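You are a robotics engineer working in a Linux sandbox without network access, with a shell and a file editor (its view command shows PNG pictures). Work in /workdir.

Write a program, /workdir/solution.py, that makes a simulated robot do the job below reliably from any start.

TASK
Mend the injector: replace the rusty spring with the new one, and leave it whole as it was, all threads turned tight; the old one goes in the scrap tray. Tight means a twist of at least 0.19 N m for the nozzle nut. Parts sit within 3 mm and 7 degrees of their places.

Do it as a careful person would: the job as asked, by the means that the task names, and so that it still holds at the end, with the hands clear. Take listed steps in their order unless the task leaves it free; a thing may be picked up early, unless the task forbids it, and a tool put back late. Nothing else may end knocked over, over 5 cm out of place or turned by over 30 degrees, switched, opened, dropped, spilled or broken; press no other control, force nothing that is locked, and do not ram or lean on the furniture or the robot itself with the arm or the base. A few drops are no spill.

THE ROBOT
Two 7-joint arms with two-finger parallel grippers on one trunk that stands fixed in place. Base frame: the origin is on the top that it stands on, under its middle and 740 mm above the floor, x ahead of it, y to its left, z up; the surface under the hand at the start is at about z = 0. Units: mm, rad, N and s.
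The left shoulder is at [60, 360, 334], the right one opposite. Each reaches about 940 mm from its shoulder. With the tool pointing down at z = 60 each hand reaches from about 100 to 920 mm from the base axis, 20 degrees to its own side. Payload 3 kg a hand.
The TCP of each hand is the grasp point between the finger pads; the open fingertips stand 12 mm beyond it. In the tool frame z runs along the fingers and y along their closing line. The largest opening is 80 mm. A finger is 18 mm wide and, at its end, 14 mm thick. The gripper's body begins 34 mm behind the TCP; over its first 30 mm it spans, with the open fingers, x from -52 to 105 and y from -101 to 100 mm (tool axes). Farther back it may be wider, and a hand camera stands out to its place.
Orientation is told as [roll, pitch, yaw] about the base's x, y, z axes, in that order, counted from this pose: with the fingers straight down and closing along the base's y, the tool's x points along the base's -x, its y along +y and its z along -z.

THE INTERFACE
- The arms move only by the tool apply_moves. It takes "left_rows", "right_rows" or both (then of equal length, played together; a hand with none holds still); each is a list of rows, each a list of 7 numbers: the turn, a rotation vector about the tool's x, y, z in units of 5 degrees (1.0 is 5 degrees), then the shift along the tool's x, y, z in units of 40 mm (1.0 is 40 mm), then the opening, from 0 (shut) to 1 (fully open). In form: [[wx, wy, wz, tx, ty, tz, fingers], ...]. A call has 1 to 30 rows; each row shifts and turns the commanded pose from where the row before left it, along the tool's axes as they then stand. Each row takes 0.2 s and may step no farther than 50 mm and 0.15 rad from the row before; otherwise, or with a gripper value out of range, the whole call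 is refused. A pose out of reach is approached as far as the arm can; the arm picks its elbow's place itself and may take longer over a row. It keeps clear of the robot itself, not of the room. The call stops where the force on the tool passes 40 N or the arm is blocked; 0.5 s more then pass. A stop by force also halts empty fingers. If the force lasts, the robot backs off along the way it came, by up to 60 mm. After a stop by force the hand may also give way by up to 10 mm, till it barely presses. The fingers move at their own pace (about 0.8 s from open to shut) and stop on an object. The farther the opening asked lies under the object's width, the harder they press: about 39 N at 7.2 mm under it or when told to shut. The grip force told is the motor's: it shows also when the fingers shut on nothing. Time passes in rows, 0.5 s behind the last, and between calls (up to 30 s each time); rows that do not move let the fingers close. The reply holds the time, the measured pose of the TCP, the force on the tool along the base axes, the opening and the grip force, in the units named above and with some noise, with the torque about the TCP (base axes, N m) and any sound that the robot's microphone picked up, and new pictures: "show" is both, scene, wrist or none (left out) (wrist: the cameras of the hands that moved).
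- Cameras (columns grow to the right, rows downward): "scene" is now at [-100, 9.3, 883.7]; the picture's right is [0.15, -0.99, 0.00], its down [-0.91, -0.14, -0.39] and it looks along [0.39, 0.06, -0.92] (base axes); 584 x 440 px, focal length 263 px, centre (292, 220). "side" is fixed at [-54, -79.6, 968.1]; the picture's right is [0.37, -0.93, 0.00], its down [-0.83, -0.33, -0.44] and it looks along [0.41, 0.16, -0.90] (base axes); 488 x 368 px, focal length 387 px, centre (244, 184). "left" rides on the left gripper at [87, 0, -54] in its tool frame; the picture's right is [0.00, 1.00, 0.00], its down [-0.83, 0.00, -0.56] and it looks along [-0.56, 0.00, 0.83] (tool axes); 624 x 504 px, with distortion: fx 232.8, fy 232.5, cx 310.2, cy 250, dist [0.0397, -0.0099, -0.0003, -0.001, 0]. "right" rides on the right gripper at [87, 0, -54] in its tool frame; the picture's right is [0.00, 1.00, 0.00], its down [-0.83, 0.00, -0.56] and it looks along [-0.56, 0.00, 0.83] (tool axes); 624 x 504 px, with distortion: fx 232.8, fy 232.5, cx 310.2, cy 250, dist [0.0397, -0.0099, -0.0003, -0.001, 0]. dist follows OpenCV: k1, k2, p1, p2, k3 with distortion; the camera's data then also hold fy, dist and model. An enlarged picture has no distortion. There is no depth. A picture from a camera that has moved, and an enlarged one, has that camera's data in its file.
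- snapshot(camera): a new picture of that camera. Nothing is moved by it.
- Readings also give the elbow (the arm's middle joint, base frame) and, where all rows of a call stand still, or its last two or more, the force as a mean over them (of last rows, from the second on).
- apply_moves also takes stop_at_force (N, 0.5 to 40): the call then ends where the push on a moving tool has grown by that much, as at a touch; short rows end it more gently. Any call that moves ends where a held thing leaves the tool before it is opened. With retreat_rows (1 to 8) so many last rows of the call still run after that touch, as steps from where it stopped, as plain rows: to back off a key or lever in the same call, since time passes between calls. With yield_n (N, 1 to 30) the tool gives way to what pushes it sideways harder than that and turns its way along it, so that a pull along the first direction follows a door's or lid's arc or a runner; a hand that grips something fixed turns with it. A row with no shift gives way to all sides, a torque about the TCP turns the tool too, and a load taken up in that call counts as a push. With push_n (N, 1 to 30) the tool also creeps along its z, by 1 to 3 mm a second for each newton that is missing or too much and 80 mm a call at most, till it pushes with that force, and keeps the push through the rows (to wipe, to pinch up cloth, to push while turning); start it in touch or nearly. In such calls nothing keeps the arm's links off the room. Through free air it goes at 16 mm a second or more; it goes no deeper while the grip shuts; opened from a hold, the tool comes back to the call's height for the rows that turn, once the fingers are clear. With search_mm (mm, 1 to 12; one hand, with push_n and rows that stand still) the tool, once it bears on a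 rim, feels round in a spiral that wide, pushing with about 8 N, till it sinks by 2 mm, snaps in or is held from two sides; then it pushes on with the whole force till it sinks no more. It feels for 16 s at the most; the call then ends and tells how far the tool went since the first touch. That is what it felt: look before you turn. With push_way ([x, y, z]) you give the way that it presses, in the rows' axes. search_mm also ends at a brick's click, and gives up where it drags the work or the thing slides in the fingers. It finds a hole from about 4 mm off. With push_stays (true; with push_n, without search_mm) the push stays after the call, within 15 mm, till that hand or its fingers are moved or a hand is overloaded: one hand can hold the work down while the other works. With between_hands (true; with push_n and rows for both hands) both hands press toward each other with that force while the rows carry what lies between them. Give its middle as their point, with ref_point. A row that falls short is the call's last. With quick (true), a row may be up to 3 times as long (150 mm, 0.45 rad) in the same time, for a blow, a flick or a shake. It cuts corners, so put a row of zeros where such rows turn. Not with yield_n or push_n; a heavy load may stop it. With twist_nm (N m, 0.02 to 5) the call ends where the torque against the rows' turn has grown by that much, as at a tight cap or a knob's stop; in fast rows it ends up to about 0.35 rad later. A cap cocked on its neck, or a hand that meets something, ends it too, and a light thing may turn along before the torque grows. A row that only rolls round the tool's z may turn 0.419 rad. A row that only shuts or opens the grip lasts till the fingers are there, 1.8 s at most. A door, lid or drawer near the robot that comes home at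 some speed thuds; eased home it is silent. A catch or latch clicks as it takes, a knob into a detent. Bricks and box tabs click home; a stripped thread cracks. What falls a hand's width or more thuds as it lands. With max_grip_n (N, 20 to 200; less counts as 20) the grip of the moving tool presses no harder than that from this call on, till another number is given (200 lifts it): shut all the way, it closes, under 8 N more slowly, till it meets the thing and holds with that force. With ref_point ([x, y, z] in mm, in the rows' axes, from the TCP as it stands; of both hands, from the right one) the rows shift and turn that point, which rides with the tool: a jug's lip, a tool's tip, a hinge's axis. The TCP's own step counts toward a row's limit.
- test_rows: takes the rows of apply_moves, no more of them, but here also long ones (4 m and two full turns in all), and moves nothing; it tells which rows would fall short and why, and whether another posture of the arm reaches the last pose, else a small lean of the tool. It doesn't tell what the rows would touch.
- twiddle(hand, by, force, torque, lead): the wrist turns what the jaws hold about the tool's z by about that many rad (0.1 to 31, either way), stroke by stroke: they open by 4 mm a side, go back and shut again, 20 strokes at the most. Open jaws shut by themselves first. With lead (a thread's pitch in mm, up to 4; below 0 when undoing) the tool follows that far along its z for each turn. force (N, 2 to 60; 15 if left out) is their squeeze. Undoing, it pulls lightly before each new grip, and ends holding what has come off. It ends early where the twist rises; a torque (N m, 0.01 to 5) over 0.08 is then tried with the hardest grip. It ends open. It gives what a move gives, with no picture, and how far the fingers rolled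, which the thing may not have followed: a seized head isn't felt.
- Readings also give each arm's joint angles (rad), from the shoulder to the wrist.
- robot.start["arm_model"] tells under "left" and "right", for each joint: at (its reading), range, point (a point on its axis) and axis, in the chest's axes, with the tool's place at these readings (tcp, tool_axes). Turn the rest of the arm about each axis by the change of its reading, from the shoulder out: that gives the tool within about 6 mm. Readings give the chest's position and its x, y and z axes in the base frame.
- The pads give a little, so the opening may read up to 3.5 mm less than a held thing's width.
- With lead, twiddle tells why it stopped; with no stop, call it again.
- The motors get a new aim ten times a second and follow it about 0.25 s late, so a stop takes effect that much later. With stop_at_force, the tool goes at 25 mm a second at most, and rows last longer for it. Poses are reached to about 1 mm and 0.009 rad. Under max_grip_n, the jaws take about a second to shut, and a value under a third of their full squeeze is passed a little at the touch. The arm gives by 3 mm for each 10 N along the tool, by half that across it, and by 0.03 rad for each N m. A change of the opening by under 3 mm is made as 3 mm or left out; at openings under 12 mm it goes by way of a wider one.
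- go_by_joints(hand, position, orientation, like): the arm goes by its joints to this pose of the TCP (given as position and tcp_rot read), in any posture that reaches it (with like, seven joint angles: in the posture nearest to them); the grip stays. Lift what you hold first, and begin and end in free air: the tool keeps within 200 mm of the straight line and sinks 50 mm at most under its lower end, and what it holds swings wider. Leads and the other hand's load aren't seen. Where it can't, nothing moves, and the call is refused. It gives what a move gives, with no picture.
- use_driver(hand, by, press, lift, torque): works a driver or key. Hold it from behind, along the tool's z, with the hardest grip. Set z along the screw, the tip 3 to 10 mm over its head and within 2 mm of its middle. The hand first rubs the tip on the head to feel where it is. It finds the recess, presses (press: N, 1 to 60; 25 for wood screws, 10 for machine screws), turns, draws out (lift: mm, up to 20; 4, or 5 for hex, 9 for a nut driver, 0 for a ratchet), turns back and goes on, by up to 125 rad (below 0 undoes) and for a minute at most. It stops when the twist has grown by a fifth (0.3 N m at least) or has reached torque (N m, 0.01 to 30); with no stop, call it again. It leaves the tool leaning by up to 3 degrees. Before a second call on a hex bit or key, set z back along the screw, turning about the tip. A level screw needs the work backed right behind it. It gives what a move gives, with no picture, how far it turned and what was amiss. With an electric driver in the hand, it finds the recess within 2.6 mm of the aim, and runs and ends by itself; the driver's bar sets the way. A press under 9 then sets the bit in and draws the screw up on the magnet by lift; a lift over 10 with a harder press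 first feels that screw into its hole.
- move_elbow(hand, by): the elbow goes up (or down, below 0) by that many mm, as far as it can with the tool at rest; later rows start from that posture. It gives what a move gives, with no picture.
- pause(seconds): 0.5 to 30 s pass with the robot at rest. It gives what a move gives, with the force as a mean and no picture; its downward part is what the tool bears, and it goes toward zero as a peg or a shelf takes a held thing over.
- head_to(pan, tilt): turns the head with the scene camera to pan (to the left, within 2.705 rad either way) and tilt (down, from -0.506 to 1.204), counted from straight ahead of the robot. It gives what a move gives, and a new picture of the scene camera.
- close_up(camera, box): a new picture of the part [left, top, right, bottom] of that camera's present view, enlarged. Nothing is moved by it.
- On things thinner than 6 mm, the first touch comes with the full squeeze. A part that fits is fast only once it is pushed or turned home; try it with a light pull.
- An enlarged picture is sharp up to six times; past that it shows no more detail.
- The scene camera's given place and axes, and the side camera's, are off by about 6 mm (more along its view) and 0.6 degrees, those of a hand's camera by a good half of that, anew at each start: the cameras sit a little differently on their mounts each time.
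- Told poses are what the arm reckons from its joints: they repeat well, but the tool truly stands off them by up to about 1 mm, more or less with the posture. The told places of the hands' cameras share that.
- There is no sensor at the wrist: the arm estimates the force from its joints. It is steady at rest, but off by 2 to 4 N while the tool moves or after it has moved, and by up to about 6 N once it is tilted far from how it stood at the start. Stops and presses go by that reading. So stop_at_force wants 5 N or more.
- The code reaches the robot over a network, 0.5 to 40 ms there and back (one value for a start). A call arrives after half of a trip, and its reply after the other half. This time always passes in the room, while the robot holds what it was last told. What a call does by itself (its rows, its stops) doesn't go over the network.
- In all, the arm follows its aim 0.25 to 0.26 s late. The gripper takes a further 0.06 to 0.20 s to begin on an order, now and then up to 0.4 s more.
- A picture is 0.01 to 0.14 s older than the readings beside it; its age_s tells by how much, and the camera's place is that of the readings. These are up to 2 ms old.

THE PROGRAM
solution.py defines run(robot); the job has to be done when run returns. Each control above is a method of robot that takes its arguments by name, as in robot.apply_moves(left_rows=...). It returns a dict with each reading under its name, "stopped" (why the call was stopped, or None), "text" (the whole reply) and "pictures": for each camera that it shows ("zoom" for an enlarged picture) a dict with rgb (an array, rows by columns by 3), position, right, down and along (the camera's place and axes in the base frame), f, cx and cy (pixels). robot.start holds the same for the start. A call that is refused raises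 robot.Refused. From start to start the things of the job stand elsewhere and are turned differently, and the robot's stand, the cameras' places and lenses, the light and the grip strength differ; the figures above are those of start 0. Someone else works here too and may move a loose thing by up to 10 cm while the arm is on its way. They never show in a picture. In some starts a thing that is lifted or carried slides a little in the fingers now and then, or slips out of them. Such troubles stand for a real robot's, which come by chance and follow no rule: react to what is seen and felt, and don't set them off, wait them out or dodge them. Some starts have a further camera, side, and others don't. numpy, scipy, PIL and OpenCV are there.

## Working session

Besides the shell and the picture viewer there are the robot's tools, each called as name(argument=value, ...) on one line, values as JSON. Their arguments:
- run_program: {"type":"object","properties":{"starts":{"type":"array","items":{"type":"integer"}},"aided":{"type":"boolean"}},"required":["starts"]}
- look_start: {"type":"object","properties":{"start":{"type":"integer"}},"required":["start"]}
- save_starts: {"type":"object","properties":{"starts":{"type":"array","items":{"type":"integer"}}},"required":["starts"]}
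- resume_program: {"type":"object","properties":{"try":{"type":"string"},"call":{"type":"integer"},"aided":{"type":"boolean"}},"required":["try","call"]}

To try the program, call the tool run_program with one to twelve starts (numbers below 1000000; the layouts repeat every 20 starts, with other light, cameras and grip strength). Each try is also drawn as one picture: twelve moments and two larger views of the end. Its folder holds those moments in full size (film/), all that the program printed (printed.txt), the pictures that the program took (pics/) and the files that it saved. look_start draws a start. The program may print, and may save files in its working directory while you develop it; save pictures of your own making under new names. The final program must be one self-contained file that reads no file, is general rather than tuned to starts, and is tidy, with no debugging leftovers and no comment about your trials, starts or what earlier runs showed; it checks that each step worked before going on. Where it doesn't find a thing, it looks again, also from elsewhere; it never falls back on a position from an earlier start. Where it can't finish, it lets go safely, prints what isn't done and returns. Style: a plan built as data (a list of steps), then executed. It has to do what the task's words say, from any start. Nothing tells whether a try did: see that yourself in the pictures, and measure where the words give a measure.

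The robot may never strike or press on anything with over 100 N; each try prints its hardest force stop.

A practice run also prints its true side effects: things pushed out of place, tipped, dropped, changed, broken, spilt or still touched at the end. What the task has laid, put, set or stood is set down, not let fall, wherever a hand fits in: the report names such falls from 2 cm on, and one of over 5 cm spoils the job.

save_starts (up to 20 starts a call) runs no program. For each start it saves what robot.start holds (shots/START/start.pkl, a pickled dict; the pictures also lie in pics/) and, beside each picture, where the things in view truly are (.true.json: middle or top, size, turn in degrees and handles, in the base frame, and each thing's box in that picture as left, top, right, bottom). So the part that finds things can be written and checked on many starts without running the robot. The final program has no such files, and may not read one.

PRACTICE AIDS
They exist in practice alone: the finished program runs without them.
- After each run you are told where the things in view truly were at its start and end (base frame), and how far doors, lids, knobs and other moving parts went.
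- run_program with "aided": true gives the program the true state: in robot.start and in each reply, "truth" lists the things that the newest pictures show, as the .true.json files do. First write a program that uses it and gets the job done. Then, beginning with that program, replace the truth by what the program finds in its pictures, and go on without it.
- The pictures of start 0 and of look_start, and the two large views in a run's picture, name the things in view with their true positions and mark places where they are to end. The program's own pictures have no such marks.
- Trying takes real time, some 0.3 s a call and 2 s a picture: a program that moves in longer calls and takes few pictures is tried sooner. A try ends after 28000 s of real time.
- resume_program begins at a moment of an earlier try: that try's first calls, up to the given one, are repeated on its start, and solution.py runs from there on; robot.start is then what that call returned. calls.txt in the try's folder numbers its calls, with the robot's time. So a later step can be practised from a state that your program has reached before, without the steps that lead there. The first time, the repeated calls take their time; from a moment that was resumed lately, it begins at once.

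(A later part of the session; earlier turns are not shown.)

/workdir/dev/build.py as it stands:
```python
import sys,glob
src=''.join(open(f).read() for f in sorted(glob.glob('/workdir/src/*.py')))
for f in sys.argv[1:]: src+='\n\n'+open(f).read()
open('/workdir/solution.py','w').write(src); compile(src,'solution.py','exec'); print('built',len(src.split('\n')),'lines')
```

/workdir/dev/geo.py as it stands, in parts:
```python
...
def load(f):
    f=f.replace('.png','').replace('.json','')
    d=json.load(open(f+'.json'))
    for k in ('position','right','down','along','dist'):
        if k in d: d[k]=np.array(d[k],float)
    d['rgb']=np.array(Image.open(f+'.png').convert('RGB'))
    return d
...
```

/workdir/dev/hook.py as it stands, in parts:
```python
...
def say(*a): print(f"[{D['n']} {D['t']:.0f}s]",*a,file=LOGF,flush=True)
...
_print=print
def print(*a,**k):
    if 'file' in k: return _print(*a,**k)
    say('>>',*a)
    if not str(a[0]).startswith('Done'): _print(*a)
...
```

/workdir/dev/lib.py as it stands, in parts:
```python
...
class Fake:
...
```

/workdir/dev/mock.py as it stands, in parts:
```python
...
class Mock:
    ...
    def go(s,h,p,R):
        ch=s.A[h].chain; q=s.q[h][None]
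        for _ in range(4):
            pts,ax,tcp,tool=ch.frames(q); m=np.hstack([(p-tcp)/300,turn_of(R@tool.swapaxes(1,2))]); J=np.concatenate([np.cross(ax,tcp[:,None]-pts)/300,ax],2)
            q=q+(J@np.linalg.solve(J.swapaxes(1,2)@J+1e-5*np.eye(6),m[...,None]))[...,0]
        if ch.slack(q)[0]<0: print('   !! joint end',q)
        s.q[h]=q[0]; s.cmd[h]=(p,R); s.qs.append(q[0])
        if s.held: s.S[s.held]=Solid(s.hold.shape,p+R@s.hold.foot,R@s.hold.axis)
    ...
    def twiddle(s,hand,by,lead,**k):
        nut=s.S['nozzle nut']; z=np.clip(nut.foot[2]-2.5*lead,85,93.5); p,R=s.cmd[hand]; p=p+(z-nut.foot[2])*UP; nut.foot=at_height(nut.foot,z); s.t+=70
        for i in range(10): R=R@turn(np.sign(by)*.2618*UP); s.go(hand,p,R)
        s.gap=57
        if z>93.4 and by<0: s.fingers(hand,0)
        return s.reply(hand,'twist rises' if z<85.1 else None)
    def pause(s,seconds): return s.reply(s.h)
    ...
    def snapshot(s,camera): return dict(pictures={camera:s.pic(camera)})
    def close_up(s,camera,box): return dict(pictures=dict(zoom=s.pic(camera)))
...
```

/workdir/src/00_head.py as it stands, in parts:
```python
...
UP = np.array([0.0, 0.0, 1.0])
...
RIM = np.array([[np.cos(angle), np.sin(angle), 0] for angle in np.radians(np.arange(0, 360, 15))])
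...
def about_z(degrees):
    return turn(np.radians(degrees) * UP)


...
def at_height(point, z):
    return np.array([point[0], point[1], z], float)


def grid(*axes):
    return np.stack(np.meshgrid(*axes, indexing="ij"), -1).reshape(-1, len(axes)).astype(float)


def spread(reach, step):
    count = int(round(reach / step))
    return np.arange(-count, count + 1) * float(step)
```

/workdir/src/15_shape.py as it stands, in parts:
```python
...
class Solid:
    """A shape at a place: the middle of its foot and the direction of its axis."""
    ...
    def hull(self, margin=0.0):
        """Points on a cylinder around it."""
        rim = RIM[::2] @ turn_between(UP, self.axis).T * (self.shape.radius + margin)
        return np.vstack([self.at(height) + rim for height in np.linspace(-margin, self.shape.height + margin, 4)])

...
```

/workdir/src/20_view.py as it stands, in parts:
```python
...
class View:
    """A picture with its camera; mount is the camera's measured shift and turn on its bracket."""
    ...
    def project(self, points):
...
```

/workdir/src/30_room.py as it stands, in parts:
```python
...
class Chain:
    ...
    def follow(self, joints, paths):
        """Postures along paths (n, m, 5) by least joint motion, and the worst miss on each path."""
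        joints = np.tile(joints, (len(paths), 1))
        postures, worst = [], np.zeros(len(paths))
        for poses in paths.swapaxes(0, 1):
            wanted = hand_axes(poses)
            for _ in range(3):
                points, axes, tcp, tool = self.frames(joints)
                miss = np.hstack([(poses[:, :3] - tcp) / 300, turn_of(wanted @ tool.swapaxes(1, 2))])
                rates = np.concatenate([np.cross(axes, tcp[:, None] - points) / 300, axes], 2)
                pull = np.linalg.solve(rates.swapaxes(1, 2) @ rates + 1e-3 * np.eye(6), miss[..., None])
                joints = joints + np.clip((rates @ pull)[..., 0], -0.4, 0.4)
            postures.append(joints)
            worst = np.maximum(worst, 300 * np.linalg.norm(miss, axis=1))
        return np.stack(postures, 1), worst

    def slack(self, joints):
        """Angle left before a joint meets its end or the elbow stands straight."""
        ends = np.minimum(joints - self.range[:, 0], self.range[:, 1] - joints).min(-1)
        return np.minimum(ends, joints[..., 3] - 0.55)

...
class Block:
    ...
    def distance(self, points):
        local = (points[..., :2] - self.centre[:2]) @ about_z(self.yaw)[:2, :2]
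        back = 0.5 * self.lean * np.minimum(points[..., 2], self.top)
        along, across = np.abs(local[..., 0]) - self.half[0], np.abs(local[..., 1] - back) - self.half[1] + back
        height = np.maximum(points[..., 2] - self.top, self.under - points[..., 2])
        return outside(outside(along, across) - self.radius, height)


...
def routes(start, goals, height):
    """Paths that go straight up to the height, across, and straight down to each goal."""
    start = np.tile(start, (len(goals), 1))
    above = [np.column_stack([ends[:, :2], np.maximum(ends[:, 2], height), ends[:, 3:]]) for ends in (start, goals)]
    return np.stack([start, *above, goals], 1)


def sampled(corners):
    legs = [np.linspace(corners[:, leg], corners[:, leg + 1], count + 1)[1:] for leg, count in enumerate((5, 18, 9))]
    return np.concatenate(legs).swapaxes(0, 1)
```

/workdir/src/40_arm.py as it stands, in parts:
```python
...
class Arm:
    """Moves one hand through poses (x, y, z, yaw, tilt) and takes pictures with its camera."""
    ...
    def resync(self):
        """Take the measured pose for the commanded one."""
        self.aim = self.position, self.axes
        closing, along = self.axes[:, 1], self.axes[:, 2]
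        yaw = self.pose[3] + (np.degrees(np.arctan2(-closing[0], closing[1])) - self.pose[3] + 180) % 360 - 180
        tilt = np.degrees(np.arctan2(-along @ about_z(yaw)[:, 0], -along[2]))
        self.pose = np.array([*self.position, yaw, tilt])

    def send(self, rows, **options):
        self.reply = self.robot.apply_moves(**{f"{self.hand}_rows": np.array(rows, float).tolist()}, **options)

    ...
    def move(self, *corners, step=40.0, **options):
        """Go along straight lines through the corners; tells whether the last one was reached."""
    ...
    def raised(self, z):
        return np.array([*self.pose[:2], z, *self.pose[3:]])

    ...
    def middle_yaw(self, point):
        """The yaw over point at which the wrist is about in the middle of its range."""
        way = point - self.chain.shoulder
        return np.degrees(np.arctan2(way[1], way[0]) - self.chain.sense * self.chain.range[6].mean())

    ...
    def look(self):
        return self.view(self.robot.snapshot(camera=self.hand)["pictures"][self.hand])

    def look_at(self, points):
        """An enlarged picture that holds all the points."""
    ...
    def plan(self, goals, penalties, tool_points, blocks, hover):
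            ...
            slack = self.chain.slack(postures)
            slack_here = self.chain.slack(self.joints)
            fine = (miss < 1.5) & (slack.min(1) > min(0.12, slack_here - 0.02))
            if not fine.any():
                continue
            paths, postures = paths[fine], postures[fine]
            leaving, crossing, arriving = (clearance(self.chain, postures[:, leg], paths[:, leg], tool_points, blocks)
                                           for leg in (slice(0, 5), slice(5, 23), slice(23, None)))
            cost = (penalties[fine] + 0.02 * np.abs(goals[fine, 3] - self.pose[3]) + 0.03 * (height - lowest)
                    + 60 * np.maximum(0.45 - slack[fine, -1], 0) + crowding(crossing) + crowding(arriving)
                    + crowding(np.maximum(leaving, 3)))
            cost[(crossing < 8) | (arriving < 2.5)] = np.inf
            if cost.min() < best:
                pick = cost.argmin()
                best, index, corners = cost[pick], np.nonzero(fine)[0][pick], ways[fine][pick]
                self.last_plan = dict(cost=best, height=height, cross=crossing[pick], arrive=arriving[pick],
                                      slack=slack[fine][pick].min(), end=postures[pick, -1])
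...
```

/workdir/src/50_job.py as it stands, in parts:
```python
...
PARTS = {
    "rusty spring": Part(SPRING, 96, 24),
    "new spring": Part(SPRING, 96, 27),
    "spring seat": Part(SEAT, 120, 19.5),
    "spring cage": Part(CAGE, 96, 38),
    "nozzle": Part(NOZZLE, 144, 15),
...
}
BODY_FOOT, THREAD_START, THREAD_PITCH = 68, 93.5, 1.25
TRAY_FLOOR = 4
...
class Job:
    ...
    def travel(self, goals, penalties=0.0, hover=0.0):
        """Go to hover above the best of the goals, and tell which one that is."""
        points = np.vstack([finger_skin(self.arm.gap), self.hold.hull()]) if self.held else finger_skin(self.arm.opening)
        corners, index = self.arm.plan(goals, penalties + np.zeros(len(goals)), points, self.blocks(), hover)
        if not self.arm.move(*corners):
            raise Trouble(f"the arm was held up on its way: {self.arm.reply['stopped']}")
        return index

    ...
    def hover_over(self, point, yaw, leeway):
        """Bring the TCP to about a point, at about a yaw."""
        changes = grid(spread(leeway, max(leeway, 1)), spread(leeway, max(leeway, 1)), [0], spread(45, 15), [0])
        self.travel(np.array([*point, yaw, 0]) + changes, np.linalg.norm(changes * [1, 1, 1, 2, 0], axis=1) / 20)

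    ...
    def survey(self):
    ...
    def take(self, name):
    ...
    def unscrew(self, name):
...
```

View /workdir/runs/017_start2/film.png

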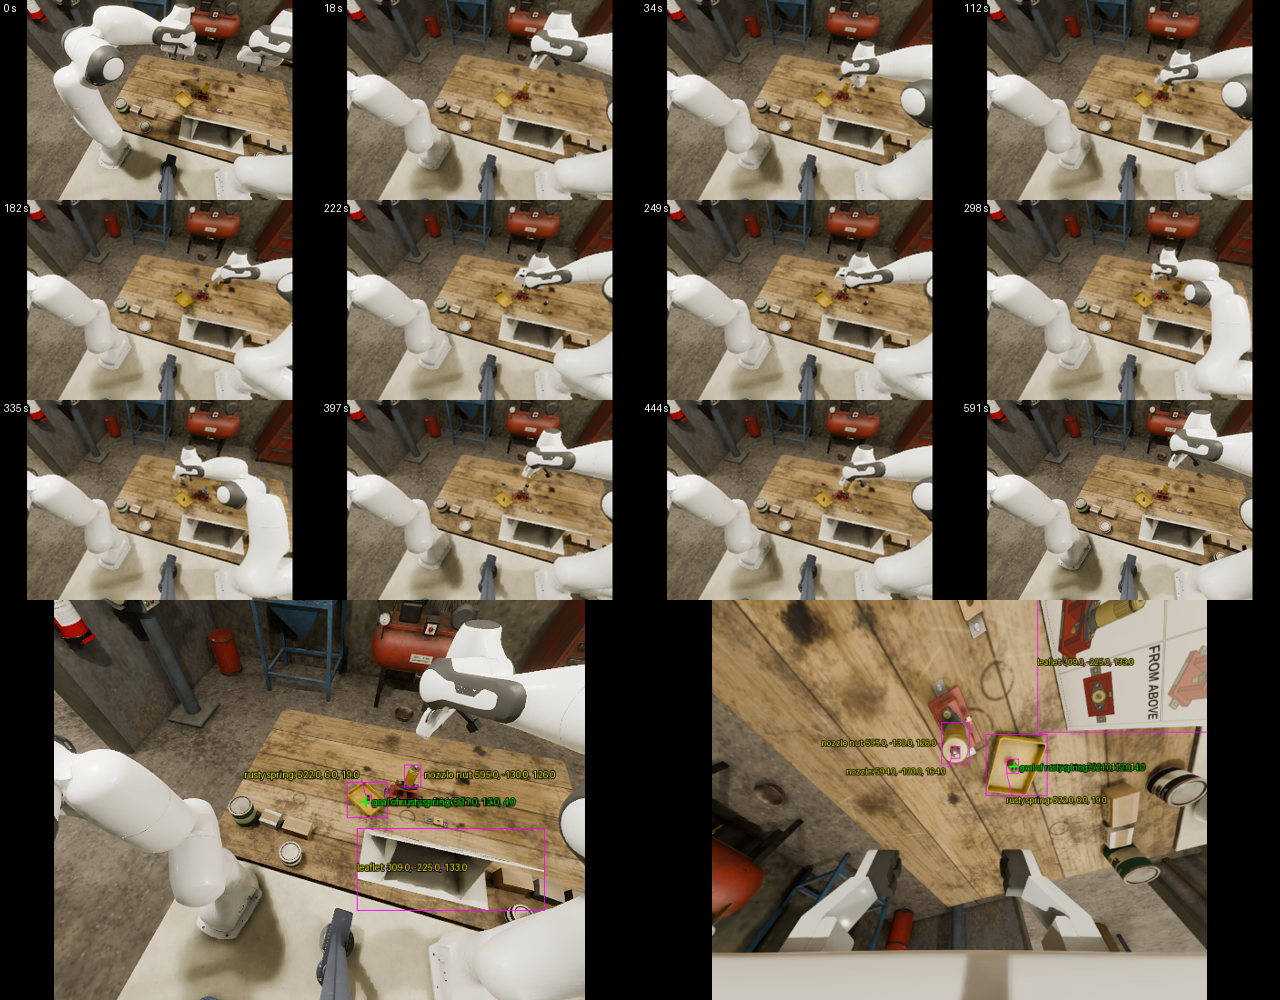

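```bash
cd /workdir && grep -v "fit#" runs/017_start5/log.txt | tail -32 | cut -c1-300; echo; tail -12 runs/017_start1/log.txt | cut -c1-300; echo; grep -E "twiddle|nut_height|stands" runs/017_start8/log.txt | grep -v "fit#.*stands"| cut -c1-330; grep -E "twiddle" runs/017_start[15]/log.txt | cut -c1-330
```

```text
[16 26s]   plan (array([305.8, 129.4, 205. , 108.3,   0. ]), {'cost': 2.4, 'height': 205.0, 'cross': 103.31, 'arrive': 103.31, 'slack': 0.83, 'end': [0.86, 0.17, 0.25, 2.21, -0.06, 0.77, -0.74]})
[18 30s]   plan (array([305.8, 129.4, 205. , -11.7,   0. ]), {'cost': 2.4, 'height': 205.0, 'cross': 99.97, 'arrive': 99.97, 'slack': 0.75, 'end': [1.01, 0.17, 0.1, 2.21, -0.02, 0.77, 1.33]})
[20 35s]   calibrate (6, array([-0.2, -0.7,  4.3]), array([-0. ,  0.2,  0. ]), array([305.6, 129.5, 166. ]))
[20 35s]   search yellow [304.6 -85.5 132.6] 0.77
[20 35s]   search blue [346.1  56.3   0. ] 0.79
[20 35s] >> Done: find the injector, the new spring and the tray.
[20 35s]   plan (array([305.6, 129.5, 155. ,  33.3,   0. ]), {'cost': 0.9, 'height': 200.0, 'cross': 99.04, 'arrive': 101.24, 'slack': 0.76, 'end': [0.99, 0.26, 0.11, 2.23, -0.05, 0.65, 0.56]})
[22 42s]   apply_moves {'stop_at_force': 9} [305.3, 129.4, 155.4] F [0.1, 0.2, 1.5] M [0.14, 0.0, 0.03] gap 58.0 []
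[24 107s]   twiddle {'hand': 'right', 'by': -31, 'force': 30, 'lead': -1.25} [304.9, 129.9, 157.8] F [0.7, -0.6, 0.0] M [0.16, 0.08, -0.18] gap 56.6 ['fingers rolled: -13.98', 'strokes: 6']
[28 184s]   twiddle {'hand': 'right', 'by': -31, 'force': 30, 'lead': -1.25} [305.1, 129.2, 164.6] F [-0.6, 1.6, -1.6] M [-0.03, -0.03, -0.01] gap 35.9 ['fingers rolled: -17.104', 'strokes: 6', 'stopped: it has come off its thread and is still held']
[29 185s]   apply_moves {'max_grip_n': 40} [305.1, 129.2, 164.8] F [-0.6, 1.6, -1.6] M [-0.04, -0.04, -0.02] gap 35.9 []
[30 190s]   apply_moves {'stop_at_force': 20} [304.8, 129.0, 273.3] F [-0.1, 1.0, -2.2] M [0.07, 0.04, -0.09] gap 35.9 []
[31 190s]   sight_held (array([-0.7,  0.1, 69.6]), array([ 0.1, -0.1]), True)
[31 190s] >> Done: unscrew the nozzle nut.
[31 190s] lower_onto
[31 190s]   plan (array([149.5, 104.2,  69.6, 274.1,   0. ]), {'cost': 20.74, 'height': 250, 'cross': 15.51, 'arrive': 38.86, 'slack': 0.13, 'end': [0.31, 0.59, 0.95, 2.4, -0.96, 0.59, -2.74]})
[33 198s]   sight_held (array([-0.7,  0.2, 69.5]), array([ 0.1, -0.2]), True)
[35 201s]   apply_moves {'stop_at_force': 9} [149.0, 104.5, 69.5] F [-0.1, 1.2, -0.6] M [0.01, 0.02, -0.03] gap 35.9 []
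[35 201s] let_go
[36 203s]   apply_moves {'max_grip_n': 40} [149.0, 104.5, 69.5] F [-1.2, 0.3, 1.2] M [0.11, -0.11, -0.07] gap 55.8 []
[38 204s]   stands True
[38 204s] >> Done: stand the nozzle nut on the bench.
[38 204s] take nozzle
[38 204s]   plan (array([305.6, 129.5, 159. , 258.3,   0. ]), {'cost': 1.69, 'height': 250, 'cross': 52.58, 'arrive': 127.62, 'slack': 0.59, 'end': [0.0, 0.58, 1.13, 2.18, -0.73, 0.83, -2.91]})
[42 212s]   apply_moves {'stop_at_force': 9} [306.1, 129.5, 159.0] F [-0.7, 0.9, 2.0] M [-0.05, -0.03, 0.04] gap 42.8 []
[43 213s]   apply_moves {'max_grip_n': 40} [306.0, 129.5, 159.0] F [-0.7, 1.0, 2.2] M [-0.03, -0.04, 0.03] gap 24.5 []
[44 216s]   apply_moves {'stop_at_force': 20} [305.9, 129.3, 184.9] F [0.3, -0.4, 0.7] M [0.22, 0.13, -0.26] gap 24.5 []
[45 216s]   sight_held (array([-0.4,  0.1, 15.5]), array([ 0.1, -0.3]), True)
[45 216s] lower_onto
[45 216s]   plan (array([329.6, 313.8,  15.5, 263.2,   0. ]), {'cost': 14.3, 'height': 250, 'cross': 58.83, 'arrive': 39.43, 'slack': 0.52, 'end': [0.64, 1.21, 0.79, 1.32, -0.92, 0.99, -2.99]})
[46 222s]   apply_moves {} [315.4, 208.4, 250.5] F [0.2, 0.3, 0.4] M [0.23, -0.05, 0.0] gap 0.0 ['heard: thud', 'stopped in row 5 (right hand): the held thing left the tool; the commanded pose is now the measured one']
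[46 222s] >> Stopped: the arm was held up on its way: stopped in row 5 (right hand): the held thing left the tool; the commanded pose is now the measured one. Not done: stand the nozzle on the bench; stand the spring cage on the bench; rest the spring seat on the nut; put the rusty spring in the scr

[130 384s] >> Done: fit the spring seat.
[130 384s] take spring cage
[130 384s]   plan (array([389.7, -98. ,  38. , 143.5,   0. ]), {'cost': 11.54, 'height': 190, 'cross': 27.6, 'arrive': 23.89, 'slack': 0.39, 'end': [-0.16, 0.46, 0.66, 2.55, -0.92, 0.35, -1.17]})
[132 392s]    fit#60 sight spring cage 0.84 [390.  -98.2   0. ] moved [0.2 0.1 0. ] lean 0.4 ERR [-0.1 -1.   0. ] 0
[134 396s]   apply_moves {'stop_at_force': 9} [389.6, -97.6, 38.1] F [-1.0, -2.7, 1.3] M [0.11, -0.13, -0.12] gap 45.1 []
[135 398s]   apply_moves {'max_grip_n': 40} [389.6, -97.7, 38.0] F [-1.0, -2.7, 1.4] M [0.09, -0.12, -0.12] gap 27.6 []
[136 399s]   apply_moves {'stop_at_force': 20} [389.7, -98.1, 58.2] F [-0.3, 0.7, -2.5] M [-0.2, -0.08, -0.23] gap 27.6 []
[137 399s]    fit#61 sight_held spring cage 0.72 [389.9 -98.3  20.2] moved [-0.5  1.1  0.3] lean 0.0 ERR [-0.2 -1.2  0.2] 0
[137 399s]    fit#62 sight_held spring cage 0.72 [389.9 -98.3  20.3] moved [-0.4  1.1  0.4] lean 0.0 ERR [-0.1 -1.3  0.3] 0
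[137 399s]   sight_held (array([-0.4, -0.6, 37.8]), array([-0.1,  0.1]), True)
[137 399s] lower_onto spring seat
[137 399s] >> Stopped: no free way there. Not done: fit the spring cage; fit the nozzle; set the nozzle nut on its thread; screw the nozzle nut tight; take the hand clear.

[24 105s]   twiddle {'hand': 'right', 'by': -31, 'force': 30, 'lead': -1.25} [594.5, -130.2, 159.4] F [0.6, -1.1, 0.4] M [0.13, 0.17, -0.01] gap 56.7 ['fingers rolled: -13.806', 'strokes: 6']
[25 105s]    fit#6 nut_height nozzle nut 0.77 [ 595.2 -129.8   88.3] moved [-0.3 -0.4  3.3] lean 0.2 ERR [ 0.2  0.4 -0.2] 0
[28 181s]   twiddle {'hand': 'right', 'by': -31, 'force': 30, 'lead': -1.25} [594.4, -130.3, 162.5] F [0.0, -0.6, 0.3] M [0.14, -0.02, -0.11] gap 56.4 ['fingers rolled: -16.93', 'strokes: 6']
[29 181s]    fit#7 nut_height nozzle nut 0.78 [ 594.9 -129.9   91.3] moved [-0.6 -0.6  3. ] lean 0.2 ERR [-0.1  0.2 -0.2] 0
[32 214s]   twiddle {'hand': 'right', 'by': -31, 'force': 30, 'lead': -1.25} [594.3, -129.6, 167.3] F [-0.6, -0.8, -2.4] M [0.02, 0.03, -0.22] gap 37.0 ['fingers rolled: -7.505', 'strokes: 3', 'stopped: it has come off its thread and is still held']
[42 234s]   stands True
[56 261s]   stands True
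[70 289s]   stands True
[84 310s]   stands True
[112 356s]   stands True
[126 376s]   stands True
[140 406s]   stands True
[154 434s]   stands True
[169 464s]   stands True
[173 537s]   twiddle {'hand': 'right', 'by': 31, 'force': 30, 'lead': 1.25, 'torque': 0.35} [595.1, -130.5, 157.7] F [-0.5, 0.2, 1.0] M [-0.09, -0.03, 0.0] gap 57.0 ['fingers rolled: 19.548', 'strokes: 7']
[174 537s]    fit#81 nut_height nozzle nut 0.52 [ 595.4 -129.7   86.9] moved [-0.1 -0.7 -6.6] lean 0.2 ERR [0.4 0.2 0.4] 0
[177 574s]   twiddle {'hand': 'right', 'by': 31, 'force': 30, 'lead': 1.25, 'torque': 0.35} [594.6, -129.8, 156.0] F [0.3, 0.1, 0.2] M [-0.22, 0.02, -0.06] gap 55.6 ['fingers rolled: 5.306', 'strokes: 4', 'stopped: the twist at the wrist rose to the torque asked for']
[178 574s]    fit#82 nut_height nozzle nut 0.77 [ 595.5 -128.6   84.9] moved [ 0.   0.4 -2. ] lean 0.3 ERR [ 0.3  1.2 -0.6] 0
runs/017_start1/log.txt:[24 119s]   twiddle {'hand': 'right', 'by': -31, 'force': 30, 'lead': -1.25} [305.2, 29.3, 158.2] F [0.0, -1.2, 0.6] M [-0.05, 0.02, -0.1] gap 57.0 ['fingers rolled: -16.424', 'strokes: 7']
runs/017_start1/log.txt:[28 195s]   twiddle {'hand': 'right', 'by': -31, 'force': 30, 'lead': -1.25} [305.3, 29.0, 161.1] F [-1.4, 0.5, 0.5] M [-0.15, 0.03, -0.17] gap 56.0 ['fingers rolled: -16.406', 'strokes: 6']
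runs/017_start1/log.txt:[32 212s]   twiddle {'hand': 'right', 'by': -31, 'force': 30, 'lead': -1.25} [304.8, 28.1, 165.1] F [-0.6, -0.8, -3.9] M [0.05, -0.15, -0.26] gap 36.8 ['fingers rolled: -3.84', 'strokes: 2', 'stopped: it has come off its thread and is still held']
runs/017_start5/log.txt:[24 107s]   twiddle {'hand': 'right', 'by': -31, 'force': 30, 'lead': -1.25} [304.9, 129.9, 157.8] F [0.7, -0.6, 0.0] M [0.16, 0.08, -0.18] gap 56.6 ['fingers rolled: -13.98', 'strokes: 6']
runs/017_start5/log.txt:[28 184s]   twiddle {'hand': 'right', 'by': -31, 'force': 30, 'lead': -1.25} [305.1, 129.2, 164.6] F [-0.6, 1.6, -1.6] M [-0.03, -0.03, -0.01] gap 35.9 ['fingers rolled: -17.104', 'strokes: 6', 'stopped: it has come off its thread and is still held']
```

View /workdir/runs/017_start5/film.png

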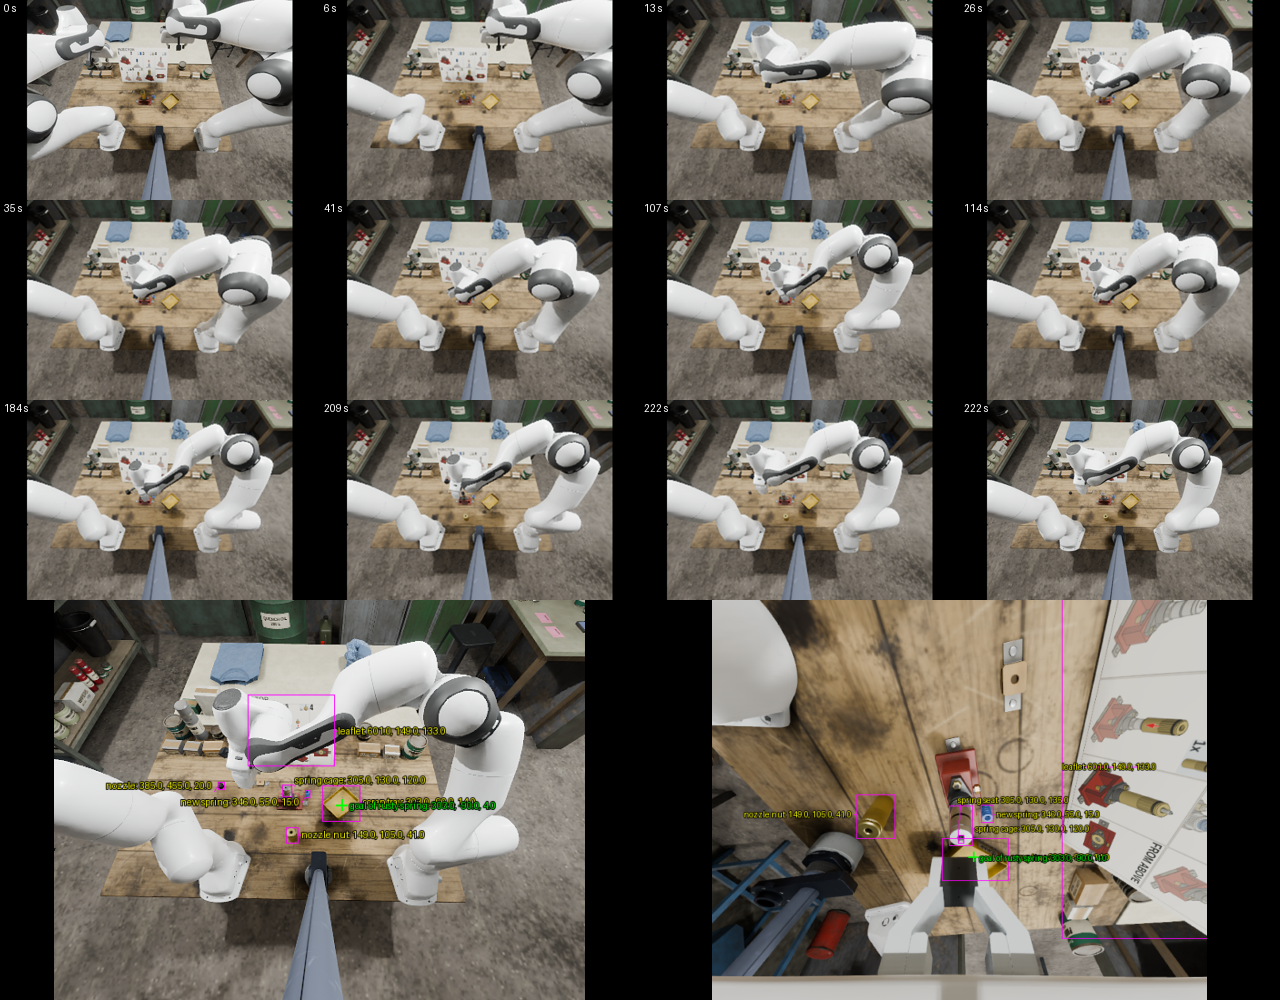

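```bash
cd /workdir && grep -E "plan|Done|search|calib" runs/017_start1/log.txt | cut -c1-250 | tail -34; python3 - <<'E'
import pickle
F=pickle.load(open('/workdir/runs/017_start2/fits.pkl','rb'))
print(F[-1]['truth']); print(F[0]['truth'])
E
cat dev/lib.py; ls runs/017_start2 runs/017_start2/film | head -40; du -sh runs; df -h /workdir | tail -1
```

```text
[14 23s]   calibrate (3, array([ 1. , -3. ,  1.6]), array([-0.2, -0.1,  0.1]), array([305. ,  29.1, 166. ]))
[14 23s]   search pale [469.5 109.6 263.4] 0.71
[14 23s]   search red [305.   29.1  90. ] 0.73
[14 23s]   plan (array([305. ,  29.1, 205. , 222.8,   0. ]), {'cost': 0.01, 'height': 205.0, 'cross': 97.7, 'arrive': 97.7, 'slack': 0.53, 'end': [0.98, -0.06, 0.03, 2.51, 0.0, 0.69, -2.88]})
[16 26s]   plan (array([305. ,  29.1, 205. , 102.8,   0. ]), {'cost': 2.4, 'height': 205.0, 'cross': 97.58, 'arrive': 97.58, 'slack': 0.53, 'end': [0.89, -0.06, 0.11, 2.51, 0.01, 0.69, -0.79]})
[18 30s]   plan (array([305. ,  29.1, 205. , -17.2,   0. ]), {'cost': 2.4, 'height': 205.0, 'cross': 97.58, 'arrive': 97.65, 'slack': 0.53, 'end': [0.79, -0.06, 0.22, 2.51, 0.02, 0.69, 1.29]})
[20 35s]   calibrate (6, array([ 0.9, -4.9,  0.7]), array([ 0.3, -0.1,  0. ]), array([305.1,  29. , 166. ]))
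[20 35s]   search yellow [ 214.6 -100.    -9. ] 0.49
[20 35s]   search blue [218.7  94.7   0. ] 0.91
[20 35s] >> Done: find the injector, the new spring and the tray.
[20 35s]   plan (array([305.1,  29. , 155. ,  27.8,   0. ]), {'cost': 0.9, 'height': 200.0, 'cross': 96.51, 'arrive': 82.88, 'slack': 0.5, 'end': [0.78, 0.06, 0.23, 2.53, -0.02, 0.55, 0.54]})
[35 219s] >> Done: unscrew the nozzle nut.
[35 219s]   plan (array([309.8, 223.5,  69.7, 246.9,   0. ]), {'cost': 10.8, 'height': 310, 'cross': 81.57, 'arrive': 65.73, 'slack': 0.2, 'end': [0.71, 0.71, 0.48, 1.85, -0.5, 0.7, -2.83]})
[42 234s] >> Done: stand the nozzle nut on the bench.
[42 234s]   plan (array([305.1,  29. , 159. , 237.8,   0. ]), {'cost': 1.56, 'height': 250, 'cross': 89.17, 'arrive': 90.85, 'slack': 0.39, 'end': [0.32, 0.06, 0.68, 2.53, -0.07, 0.57, -3.09]})
[49 246s]   plan (array([ 470. , -227.2,   14.9,  213. ,    0. ]), {'cost': 15.45, 'height': 190, 'cross': 25.17, 'arrive': 37.01, 'slack': 0.2, 'end': [0.13, 0.43, 0.12, 2.56, -0.31, 0.16, -3.17]})
[56 260s] >> Done: stand the nozzle on the bench.
[56 260s]   plan (array([305.1,  29. , 134. , 207.8,   0. ]), {'cost': 2.96, 'height': 190, 'cross': 28.0, 'arrive': 80.91, 'slack': 0.2, 'end': [0.26, 0.15, 0.72, 2.53, -0.2, 0.51, -2.48]})
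[63 274s]   plan (array([389. , -97.7,  37.6, 143.6,   0. ]), {'cost': 20.79, 'height': 250, 'cross': 91.75, 'arrive': 24.62, 'slack': 0.37, 'end': [0.16, 0.37, 0.39, 2.59, -0.61, 0.25, -1.39]})
[70 289s] >> Done: stand the spring cage on the bench.
[70 289s]   plan (array([305.1,  29. , 139.5, 132.8,   0. ]), {'cost': 2.51, 'height': 190, 'cross': 28.92, 'arrive': 81.83, 'slack': 0.38, 'end': [0.02, 0.17, 0.95, 2.53, -0.27, 0.53, -1.11]})
[77 300s]   plan (array([310.8, 221.4,  94.2, 126.8,   3.5]), {'cost': 2.27, 'height': 190, 'cross': 95.27, 'arrive': 95.27, 'slack': 0.51, 'end': [0.57, 0.73, 0.66, 1.83, -0.66, 0.85, -0.63]})
[84 310s] >> Done: rest the spring seat on the nut.
[84 310s]   plan (array([305.1,  29. , 120. , 132.8,   0. ]), {'cost': 3.08, 'height': 165.0, 'cross': 27.05, 'arrive': 81.97, 'slack': 0.51, 'end': [0.03, 0.25, 0.92, 2.52, -0.43, 0.5, -1.0]})
[91 320s]   plan (array([215.3, -97.8,  29.8,  59.3,  20. ]), {'cost': 29.0, 'height': 177.6, 'cross': 31.76, 'arrive': 18.69, 'slack': 0.26, 'end': [-1.08, -0.41, 2.29, 2.72, 0.65, 0.61, -0.46]})
[93 324s]   search yellow [ 214.6 -102.5  170.4] 0.59
[98 333s] >> Done: put the rusty spring in the scrap tray.
[98 333s]   plan (array([218.7,  94.7,  27. , 190.8,  -8. ]), {'cost': 25.4, 'height': 130, 'cross': 31.71, 'arrive': 12.57, 'slack': 0.26, 'end': [0.24, 0.74, 0.84, 2.31, -0.86, 0.57, -1.57]})
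[105 348s]   plan (array([305. ,  28.6, 122. , 192.8,  -8. ]), {'cost': 2.79, 'height': 190, 'cross': 99.94, 'arrive': 89.39, 'slack': 0.6, 'end': [-0.29, 0.52, 1.21, 2.43, -0.62, 0.73, -1.95]})
[112 358s] >> Done: fit the new spring.
[112 358s]   plan (array([309.2, 223.7,  94.5, 186.9,   0. ]), {'cost': 1.63, 'height': 190, 'cross': 99.03, 'arrive': 77.84, 'slack': 0.61, 'end': [0.4, 0.83, 0.85, 1.83, -0.82, 0.87, -1.61]})
[119 369s]   plan (array([306.6,  28.5, 139.3, 192.7,   2.1]), {'cost': 0.92, 'height': 190, 'cross': 80.89, 'arrive': 70.74, 'slack': 0.51, 'end': [-0.26, 0.29, 1.2, 2.52, -0.57, 0.56, -1.94]})
[130 384s] >> Done: fit the spring seat.
[130 384s]   plan (array([389.7, -98. ,  38. , 143.5,   0. ]), {'cost': 11.54, 'height': 190, 'cross': 27.6, 'arrive': 23.89, 'slack': 0.39, 'end': [-0.16, 0.46, 0.66, 2.55, -0.92, 0.35, -1.17]})
{'name': 'nozzle nut', 'centre': [595.0, -130.0, 126.0], 'size': [37.0, 37.0, 81.0], 'yaw': -170.0, 'tilt': 0, 'foot_top_z': [85.0, 166.0]}
{'name': 'nozzle nut', 'centre': [595.0, -130.0, 126.0], 'size': [37.0, 37.0, 81.0], 'yaw': 90.0, 'tilt': 0, 'foot_top_z': [85.0, 166.0]}
import sys,pickle,glob,time,json; sys.path.insert(0,"/workdir/dev")
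for f in sorted(glob.glob('/workdir/src/*.py')): exec(compile(open(f).read(),f,'exec'))
from PIL import Image,ImageDraw
np.set_printoptions(suppress=True,linewidth=200,precision=2)
def overlay(v,solids,others=(),col=(0,255,0),im=None):
    im=v.rgb.copy() if im is None else im
    for s in solids:
        P,T=s.outline(v,others,1.2)
        for u in v.project(P): im[int(round(u[1])):int(round(u[1]))+2,int(round(u[0])):int(round(u[0]))+2]=col
    return im
def sheet(ims,cols=4,w=468,out='/tmp/m.png',labels=None):
    h=int(w*ims[0].shape[0]/ims[0].shape[1]); W=Image.new('RGB',(w*cols,h*((len(ims)+cols-1)//cols)))
    for i,m in enumerate(ims):
        m=Image.fromarray(m).resize((w,h),Image.LANCZOS)
        if labels: ImageDraw.Draw(m).text((3,3),str(labels[i]),fill=(255,0,255))
        W.paste(m,(w*(i%cols),h*(i//cols)))
    W.save(out)
class Fake:
    def __init__(s,start): s.start=start
def surveys():
    for f in sorted(glob.glob('/workdir/runs/01[345]_*/survey.pkl'),key=lambda f:int(f.split('start')[1].split('/')[0])):
        yield int(f.split('start')[1].split('/')[0]),pickle.load(open(f,'rb'))
runs/017_start2:
calls.txt
film
film.png
fits.pkl
log.txt
pics
printed.txt
solution.py

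runs/017_start2/film:
00_0s.png
01_18s.png
02_34s.png
03_112s.png
04_182s.png
05_222s.png
06_249s.png
07_298s.png
08_335s.png
09_397s.png
10_444s.png
11_591s.png
653M	runs
/dev/vda        252G  2.2G   80G   3% /
```

```bash
cd /workdir && cat > /tmp/t1.py <<'E'
exec(open('/workdir/dev/lib.py').read())
st=pickle.load(open('shots/1/start.pkl','rb')); a=Arm(Fake(st),'right'); ch=a.chain
print(ch.range.T, ch.points)
q=np.array([-0.16, 0.46, 0.66, 2.55, -0.92, 0.35, -1.17])
pose=np.array([389.7,-98,58,143.5,0])
goals=grid([305.],[29.],[134.],a.middle_yaw(np.array([305,29,0]))+spread(150,30),[0])
for h in (206,310):
    paths=sampled(routes(pose,goals,h)); P,m=ch.follow(q,paths)
    print(h,m,ch.slack(P).min(1))
print(P[5,::3])
E
python3 /tmp/t1.py; grep -E "stands|sight (spring|nozzle)" runs/017_start1/log.txt | grep fit# | cut -c1-150 | tail -12
```

```text
[[-2.86 -1.73 -2.86  0.1  -2.86 -0.58 -3.65]
 [ 2.86  1.73  2.86  3.04  2.86  3.12  2.08]] [[  60.  -360.   333.9]
 [  60.  -360.   333.9]
 [ 118.8 -349.9  644.3]
 [ 196.9 -328.2  628.7]
 [ 569.2 -224.7  558.4]
 [ 569.2 -224.7  558.4]
 [ 653.6 -200.7  451.2]]
206 [7.5 7.5 7.5 7.5 7.5 7.5 7.5 7.5 7.5 7.5 7.5] [0.2  0.29 0.35 0.39 0.39 0.39 0.39 0.39 0.39 0.39 0.39]
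310 [49.23 49.23 49.23 49.23 49.23 49.23 49.23 49.23 49.23 49.23 49.23] [0.37 0.37 0.37 0.37 0.37 0.37 0.37 0.37 0.37 0.37 0.  ]
[[-0.48  0.23  1.06  2.64 -0.48  0.43 -1.49]
 [-0.35 -0.52  1.01  2.55  0.54  0.96 -2.24]
 [-0.32 -0.62  0.95  2.47  0.55  1.12 -2.15]
 [-0.32 -0.64  1.    2.46  0.59  1.14 -2.  ]
 [-0.32 -0.67  1.04  2.44  0.62  1.16 -1.85]
 [-0.32 -0.7   1.09  2.41  0.66  1.19 -1.7 ]
 [-0.33 -0.72  1.14  2.39  0.7   1.21 -1.56]
 [-0.34 -0.75  1.18  2.35  0.73  1.23 -1.41]
 [-0.38 -0.74  1.29  2.39  0.79  1.15 -1.37]
 [-0.47 -0.7   1.46  2.44  0.86  1.   -1.4 ]
 [-0.62 -0.68  1.69  2.46  0.96  0.86 -1.45]]
[58 264s]    fit#21 sight spring cage 0.81 [305.3  28.9  96. ] moved [ 0.1 -0.1 -0. ] lean 0.1 ERR [ 0.2 -1.1 -0. ] 0
[70 289s]    fit#26 stands spring cage 0.84 [389.9 -98.3   0.2] moved [ 0.8 -1.3  0.2] lean 0.3 ERR [-0.1 -1.2  0.2] 0
[70 289s]    fit#27 sight spring cage 0.85 [389.8 -98.2   0. ] moved [ 0.7 -1.2  0. ] lean 0.3 ERR [-0.2 -1.1  0. ] 0
[72 292s]    fit#28 sight spring seat 0.69 [305.   28.7 120. ] moved [-0.1 -0.3  0. ] lean 0.7 ERR [ 0.1 -0.4  0. ] 0
[79 303s]    fit#33 sight nozzle nut 0.78 [309.5 223.5  -0. ] moved [-0.4  0.6 -0. ] lean 0.4 ERR [-0.3 -0.7 -0.5] 0
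[84 310s]    fit#34 stands spring seat 0.68 [308.8 224.2  75. ] moved [-1.1  1.   0. ] lean 1.8 ERR [ 0.1 -0.2 -0. ] 0
[84 310s]    fit#35 sight spring seat 0.65 [309. 224.  75.] moved [-0.9  0.8  0. ] lean 0.8 ERR [ 0.1 -0.2 -0. ] 0
[112 358s]    fit#47 stands new spring 0.70 [304.1  28.4  94.8] moved [-0.7 -0.8 -1.2] lean 0.2 ERR [-0.8 -1.6 -1.2] 0
[114 361s]    fit#49 sight spring seat 0.69 [308.6 223.3  75. ] moved [-0.4 -0.7  0. ] lean 1.3 ERR [-0.1 -0.7  0. ] 0
[130 384s]    fit#58 stands spring seat 0.78 [304.8  29.1 119.8] moved [-0.5  0.4 -0.2] lean 1.6 ERR [-0.8 -0.8 -0.2] 0
[130 384s]    fit#59 sight spring seat 0.76 [305.1  29.2 120. ] moved [-0.2  0.5 -0. ] lean 0.7 ERR [-0.7 -0.8 -0. ] 0
[132 392s]    fit#60 sight spring cage 0.84 [390.  -98.2   0. ] moved [0.2 0.1 0. ] lean 0.4 ERR [-0.1 -1.   0. ] 0
```

```bash
cd /workdir && tail -5 runs/017_start8/calls.txt | cut -c1-200; cat > solution.py <<'E'
import numpy as np
def run(robot):
    def nut():
        r=robot.snapshot(camera='right')
        return [(t['yaw'],t['centre'][2]) for t in r['truth'] if t['name']=='nozzle nut']
    print('start',nut())
    def tw(**k):
        r=robot.twiddle(hand='right',force=30,**k)
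        print(k,[l for l in r['text'].split('\n') if not l.startswith(('time','left_','right_','chest','head'))],'Mz',r['right_moment'][2],'q7',r['right_joint angles'][6],nut())
    tw(by=-0.3,torque=0.1)
    tw(by=-0.3,torque=0.19)
    for T in (0.19,0.35,0.5,0.8,1.2,2.0): tw(by=1.0,torque=T,lead=1.25)
    for T in (0.19,0.35,0.5,0.8,1.2): tw(by=-0.3,torque=T)
E
```

```text
175 544.0 s apply_moves
176 544.9 s apply_moves
177 573.9 s twiddle
178 573.9 s close_up
179 576.0 s apply_moves
```

resume_program(try="017_start8", call=177, aided=true)

```text
start 8: the program ran to its end; ended at 710 s after 27 calls; force stops 0; side effects: none; picture: runs/018_start8/film.png
truly, at the start (base frame, mm): new spring middle [735.0, -49.0, 15.0], turned -85.0 degrees; nozzle middle [595.0, -130.0, 164.0], turned 90.0 degrees; nozzle nut middle [595.0, -130.0, 126.0], turned 90.0 degrees; scrap tray top [521.0, 104.0, 4.0], turned 127.0 degrees; leaflet middle [307.0, -163.0, 133.0], turned 83.0 degrees; scrap tray middle [521.0, 104.0, 14.0], turned 127.0 degrees; carton middle [329.0, -506.0, 28.0], turned 92.0 degrees
truly, at the end (base frame, mm): new spring middle [595.0, -130.0, 111.0], turned -87.0 degrees; nozzle middle [595.0, -130.0, 164.0], turned 74.0 degrees; nozzle nut middle [595.0, -130.0, 126.0], turned 153.0 degrees; rusty spring middle [525.0, 98.0, 19.0], turned 97.0 degrees; scrap tray top [521.0, 104.0, 4.0], turned 127.0 degrees; scrap tray middle [521.0, 104.0, 14.0], turned 127.0 degrees; leaflet middle [307.0, -163.0, 133.0], turned 83.0 degrees
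start [(79.0, 126.0)]
{'by': -0.3, 'torque': 0.1} ['fingers rolled: 0.0', 'strokes: 2', 'stopped: the twist at the wrist rose to the torque asked for'] Mz -0.09 q7 -0.586 [(79.0, 126.0)]
{'by': -0.3, 'torque': 0.19} ['fingers rolled: -0.035', 'strokes: 2', 'stopped: the twist at the wrist rose to the torque asked for'] Mz 0.0 q7 -0.717 [(82.0, 126.0)]
{'by': 1.0, 'torque': 0.19, 'lead': 1.25} ['fingers rolled: 0.017', 'strokes: 2', 'stopped: the twist at the wrist rose to the torque asked for'] Mz -0.17 q7 -0.681 [(79.0, 126.0)]
{'by': 1.0, 'torque': 0.35, 'lead': 1.25} ['fingers rolled: 0.017', 'strokes: 2', 'stopped: the twist at the wrist rose to the torque asked for'] Mz -0.04 q7 -0.672 [(79.0, 126.0)]
{'by': 1.0, 'torque': 0.5, 'lead': 1.25} ['fingers rolled: 0.017', 'strokes: 2', 'stopped: the twist at the wrist rose to the torque asked for'] Mz 0.07 q7 -0.668 [(79.0, 126.0)]
{'by': 1.0, 'torque': 0.8, 'lead': 1.25} ['fingers rolled: 0.995', 'strokes: 1'] Mz -0.1 q7 0.305 [(79.0, 126.0)]
{'by': 1.0, 'torque': 1.2, 'lead': 1.25} ['fingers rolled: 0.995', 'strokes: 1'] Mz -0.05 q7 1.272 [(79.0, 126.0)]
{'by': 1.0, 'torque': 2.0, 'lead': 1.25} ['fingers rolled: 0.995', 'strokes: 2'] Mz 0.03 q7 1.211 [(79.0, 126.0)]
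{'by': -0.3, 'torque': 0.19} ['fingers rolled: 0.0', 'strokes: 2', 'stopped: the twist at the wrist rose to the torque asked for'] Mz 0.1 q7 1.208 [(82.0, 126.0)]
{'by': -0.3, 'torque': 0.35} ['fingers rolled: -0.297', 'strokes: 2'] Mz -0.04 q7 0.892 [(102.0, 126.0)]
{'by': -0.3, 'torque': 0.5} ['fingers rolled: -0.297', 'strokes: 1'] Mz -0.09 q7 0.606 [(119.0, 126.0)]
{'by': -0.3, 'torque': 0.8} ['fingers rolled: -0.297', 'strokes: 1'] Mz 0.0 q7 0.319 [(136.0, 126.0)]
{'by': -0.3, 'torque': 1.2} ['fingers rolled: -0.297', 'strokes: 1'] Mz -0.04 q7 0.035 [(153.0, 126.0)]
```

```bash
cd /workdir
python3 - <<'E'
import re
p='/workdir/src/30_room.py'; s=open(p).read()
s=s.replace("""            for _ in range(3):
                points, axes""","""            for _ in range(4):
                points, axes""")
open(p,'w').write(s)
p='/workdir/src/50_job.py'; s=open(p).read()
s=s.replace("68, 93.5, 1.25","68, 91.3, 1.25")
open(p,'w').write(s)
p='/workdir/src/40_arm.py'; s=open(p).read()
s=s.replace("cost = (penalties[fine] + 0.02 * np.abs(goals[fine, 3] - self.pose[3])","cost = (penalties[fine] + 0.01 * np.abs(goals[fine, 3] - self.pose[3]) + 2 * np.abs(postures[:, -1, 6] - self.chain.range[6].mean())")
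open(p,'w').write(s)
E
cat > dev/x_drop.py <<'E'
# experiment: drop every part, save overviews and zooms
def enc(v):
    d=dict(v.__dict__); d['maps']={}; d['rgb']=None
    d['picture']=dict(v.picture,rgb=cv2.imencode('.jpg',v.picture['rgb'],[cv2.IMWRITE_JPEG_QUALITY,97,cv2.IMWRITE_JPEG_SAMPLING_FACTOR,cv2.IMWRITE_JPEG_SAMPLING_FACTOR_444])[1]); return d
OV=[]; _ov=Job.overview
def _o(s,*a):
    v=_ov(s,*a); OV.append((s.arm.pose.copy(),v)); return v
Job.overview=_o
def _run(robot):
    job=Job(robot); job.survey(); arm=job.arm; refs=OV[:3]; rng=np.random.default_rng(int(abs(arm.mount[0])*1e4))
    out=dict(refs=[enc(v) for _,v in refs],drops=[],solids={k:v.foot for k,v in job.solids.items()},tray=job.tray.__dict__,fixed=[b.__dict__ for b in job.fixed])
    try:
      for name in ['nozzle nut','nozzle','spring cage','spring seat','rusty spring','new spring']:
        try:
            job.unscrew(name) if name=='nozzle nut' else job.take(name)
        except Trouble as t: say('TROUBLE',t); _print(name,'trouble',t); break
        c=job.solids['body'].foot; way=about_z(rng.uniform(0,360))[:,0]
        if name=='new spring': arm.move(arm.raised(150),step=14)
        free=[b for b in job.fixed if b.top>200]
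        while min(b.distance((arm.pose[:3]+130*way)[None])[0] for b in free)<110: way=about_z(rng.uniform(0,360))[:,0]
        d=rng.uniform(25,110); goal=arm.pose+[*(way*d),0,0]; p0=arm.pose.copy()
        n=int(d/12)+1; R=arm.aim[1]; rows=[[0,0,0,*(way*12@R/40),arm.opening/80]]*max(n-2,1)+[[0,0,0,*(way*12@R/40),(PARTS[name].width+8)/80]]*4
        arm.send(rows); arm.opening=80; job.held=None; arm.resync(); z=p0[2]-PARTS[name].grip; at=arm.position
        robot.pause(seconds=2)
        del job.solids[name]; views=[]; n0=D['n']
        for pose,_ in refs:
            job.travel(pose[None]); views.append(arm.look())
            if name=='nozzle nut':
                px=View(robot.start['pictures']['scene']).project(arm.position+90*UP); box=[int(px[0]-100),max(int(px[1]-75),0),int(px[0]+100),max(int(px[1]-75),0)+150]
                try: robot.close_up(camera='scene',box=box)
                except Exception as e: say(e)
        t,when=D['truth'].get(name,(None,0)); rec=dict(name=name,views=[enc(v) for v in views],truth={k:v[0] for k,v in D['truth'].items() if v[1]>n0},zooms=[],at=at)
        out['drops'].append(rec)
        if when<=n0: _print(name,'z',round(z),'NOT IN VIEW'); continue
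        p=np.array(t['centre']); _print(name,'z',round(z),'d',round(d),'went',round(np.hypot(*(p-at)[:2])),'to',(p-at_height(c,0)).round().astype(int),'tilt',t['tilt'])
        rough=at_height(p,12)+[*rng.normal(0,4,2),0]
        for turn_by in (-60,60):
            try:
                job.hover_over(at_height(rough,130),arm.middle_yaw(rough)+turn_by,50)
                v=arm.look_at(Solid(PARTS[name].shape,at_height(rough,0)).hull(0)*[1,1,0.5]+0 if 0 else np.vstack([rough+RIM*(PARTS[name].shape.height/2+22)+h*UP for h in(-12,25)]))
                rec['zooms'].append(enc(v)); rec['rough']=rough
            except Trouble as e: say('TROUBLE',e)
    finally: pickle.dump(out,open('drops.pkl','wb'))
E
python3 dev/build.py dev/hook.py dev/x_drop.py
```

```text
built 1296 lines
```

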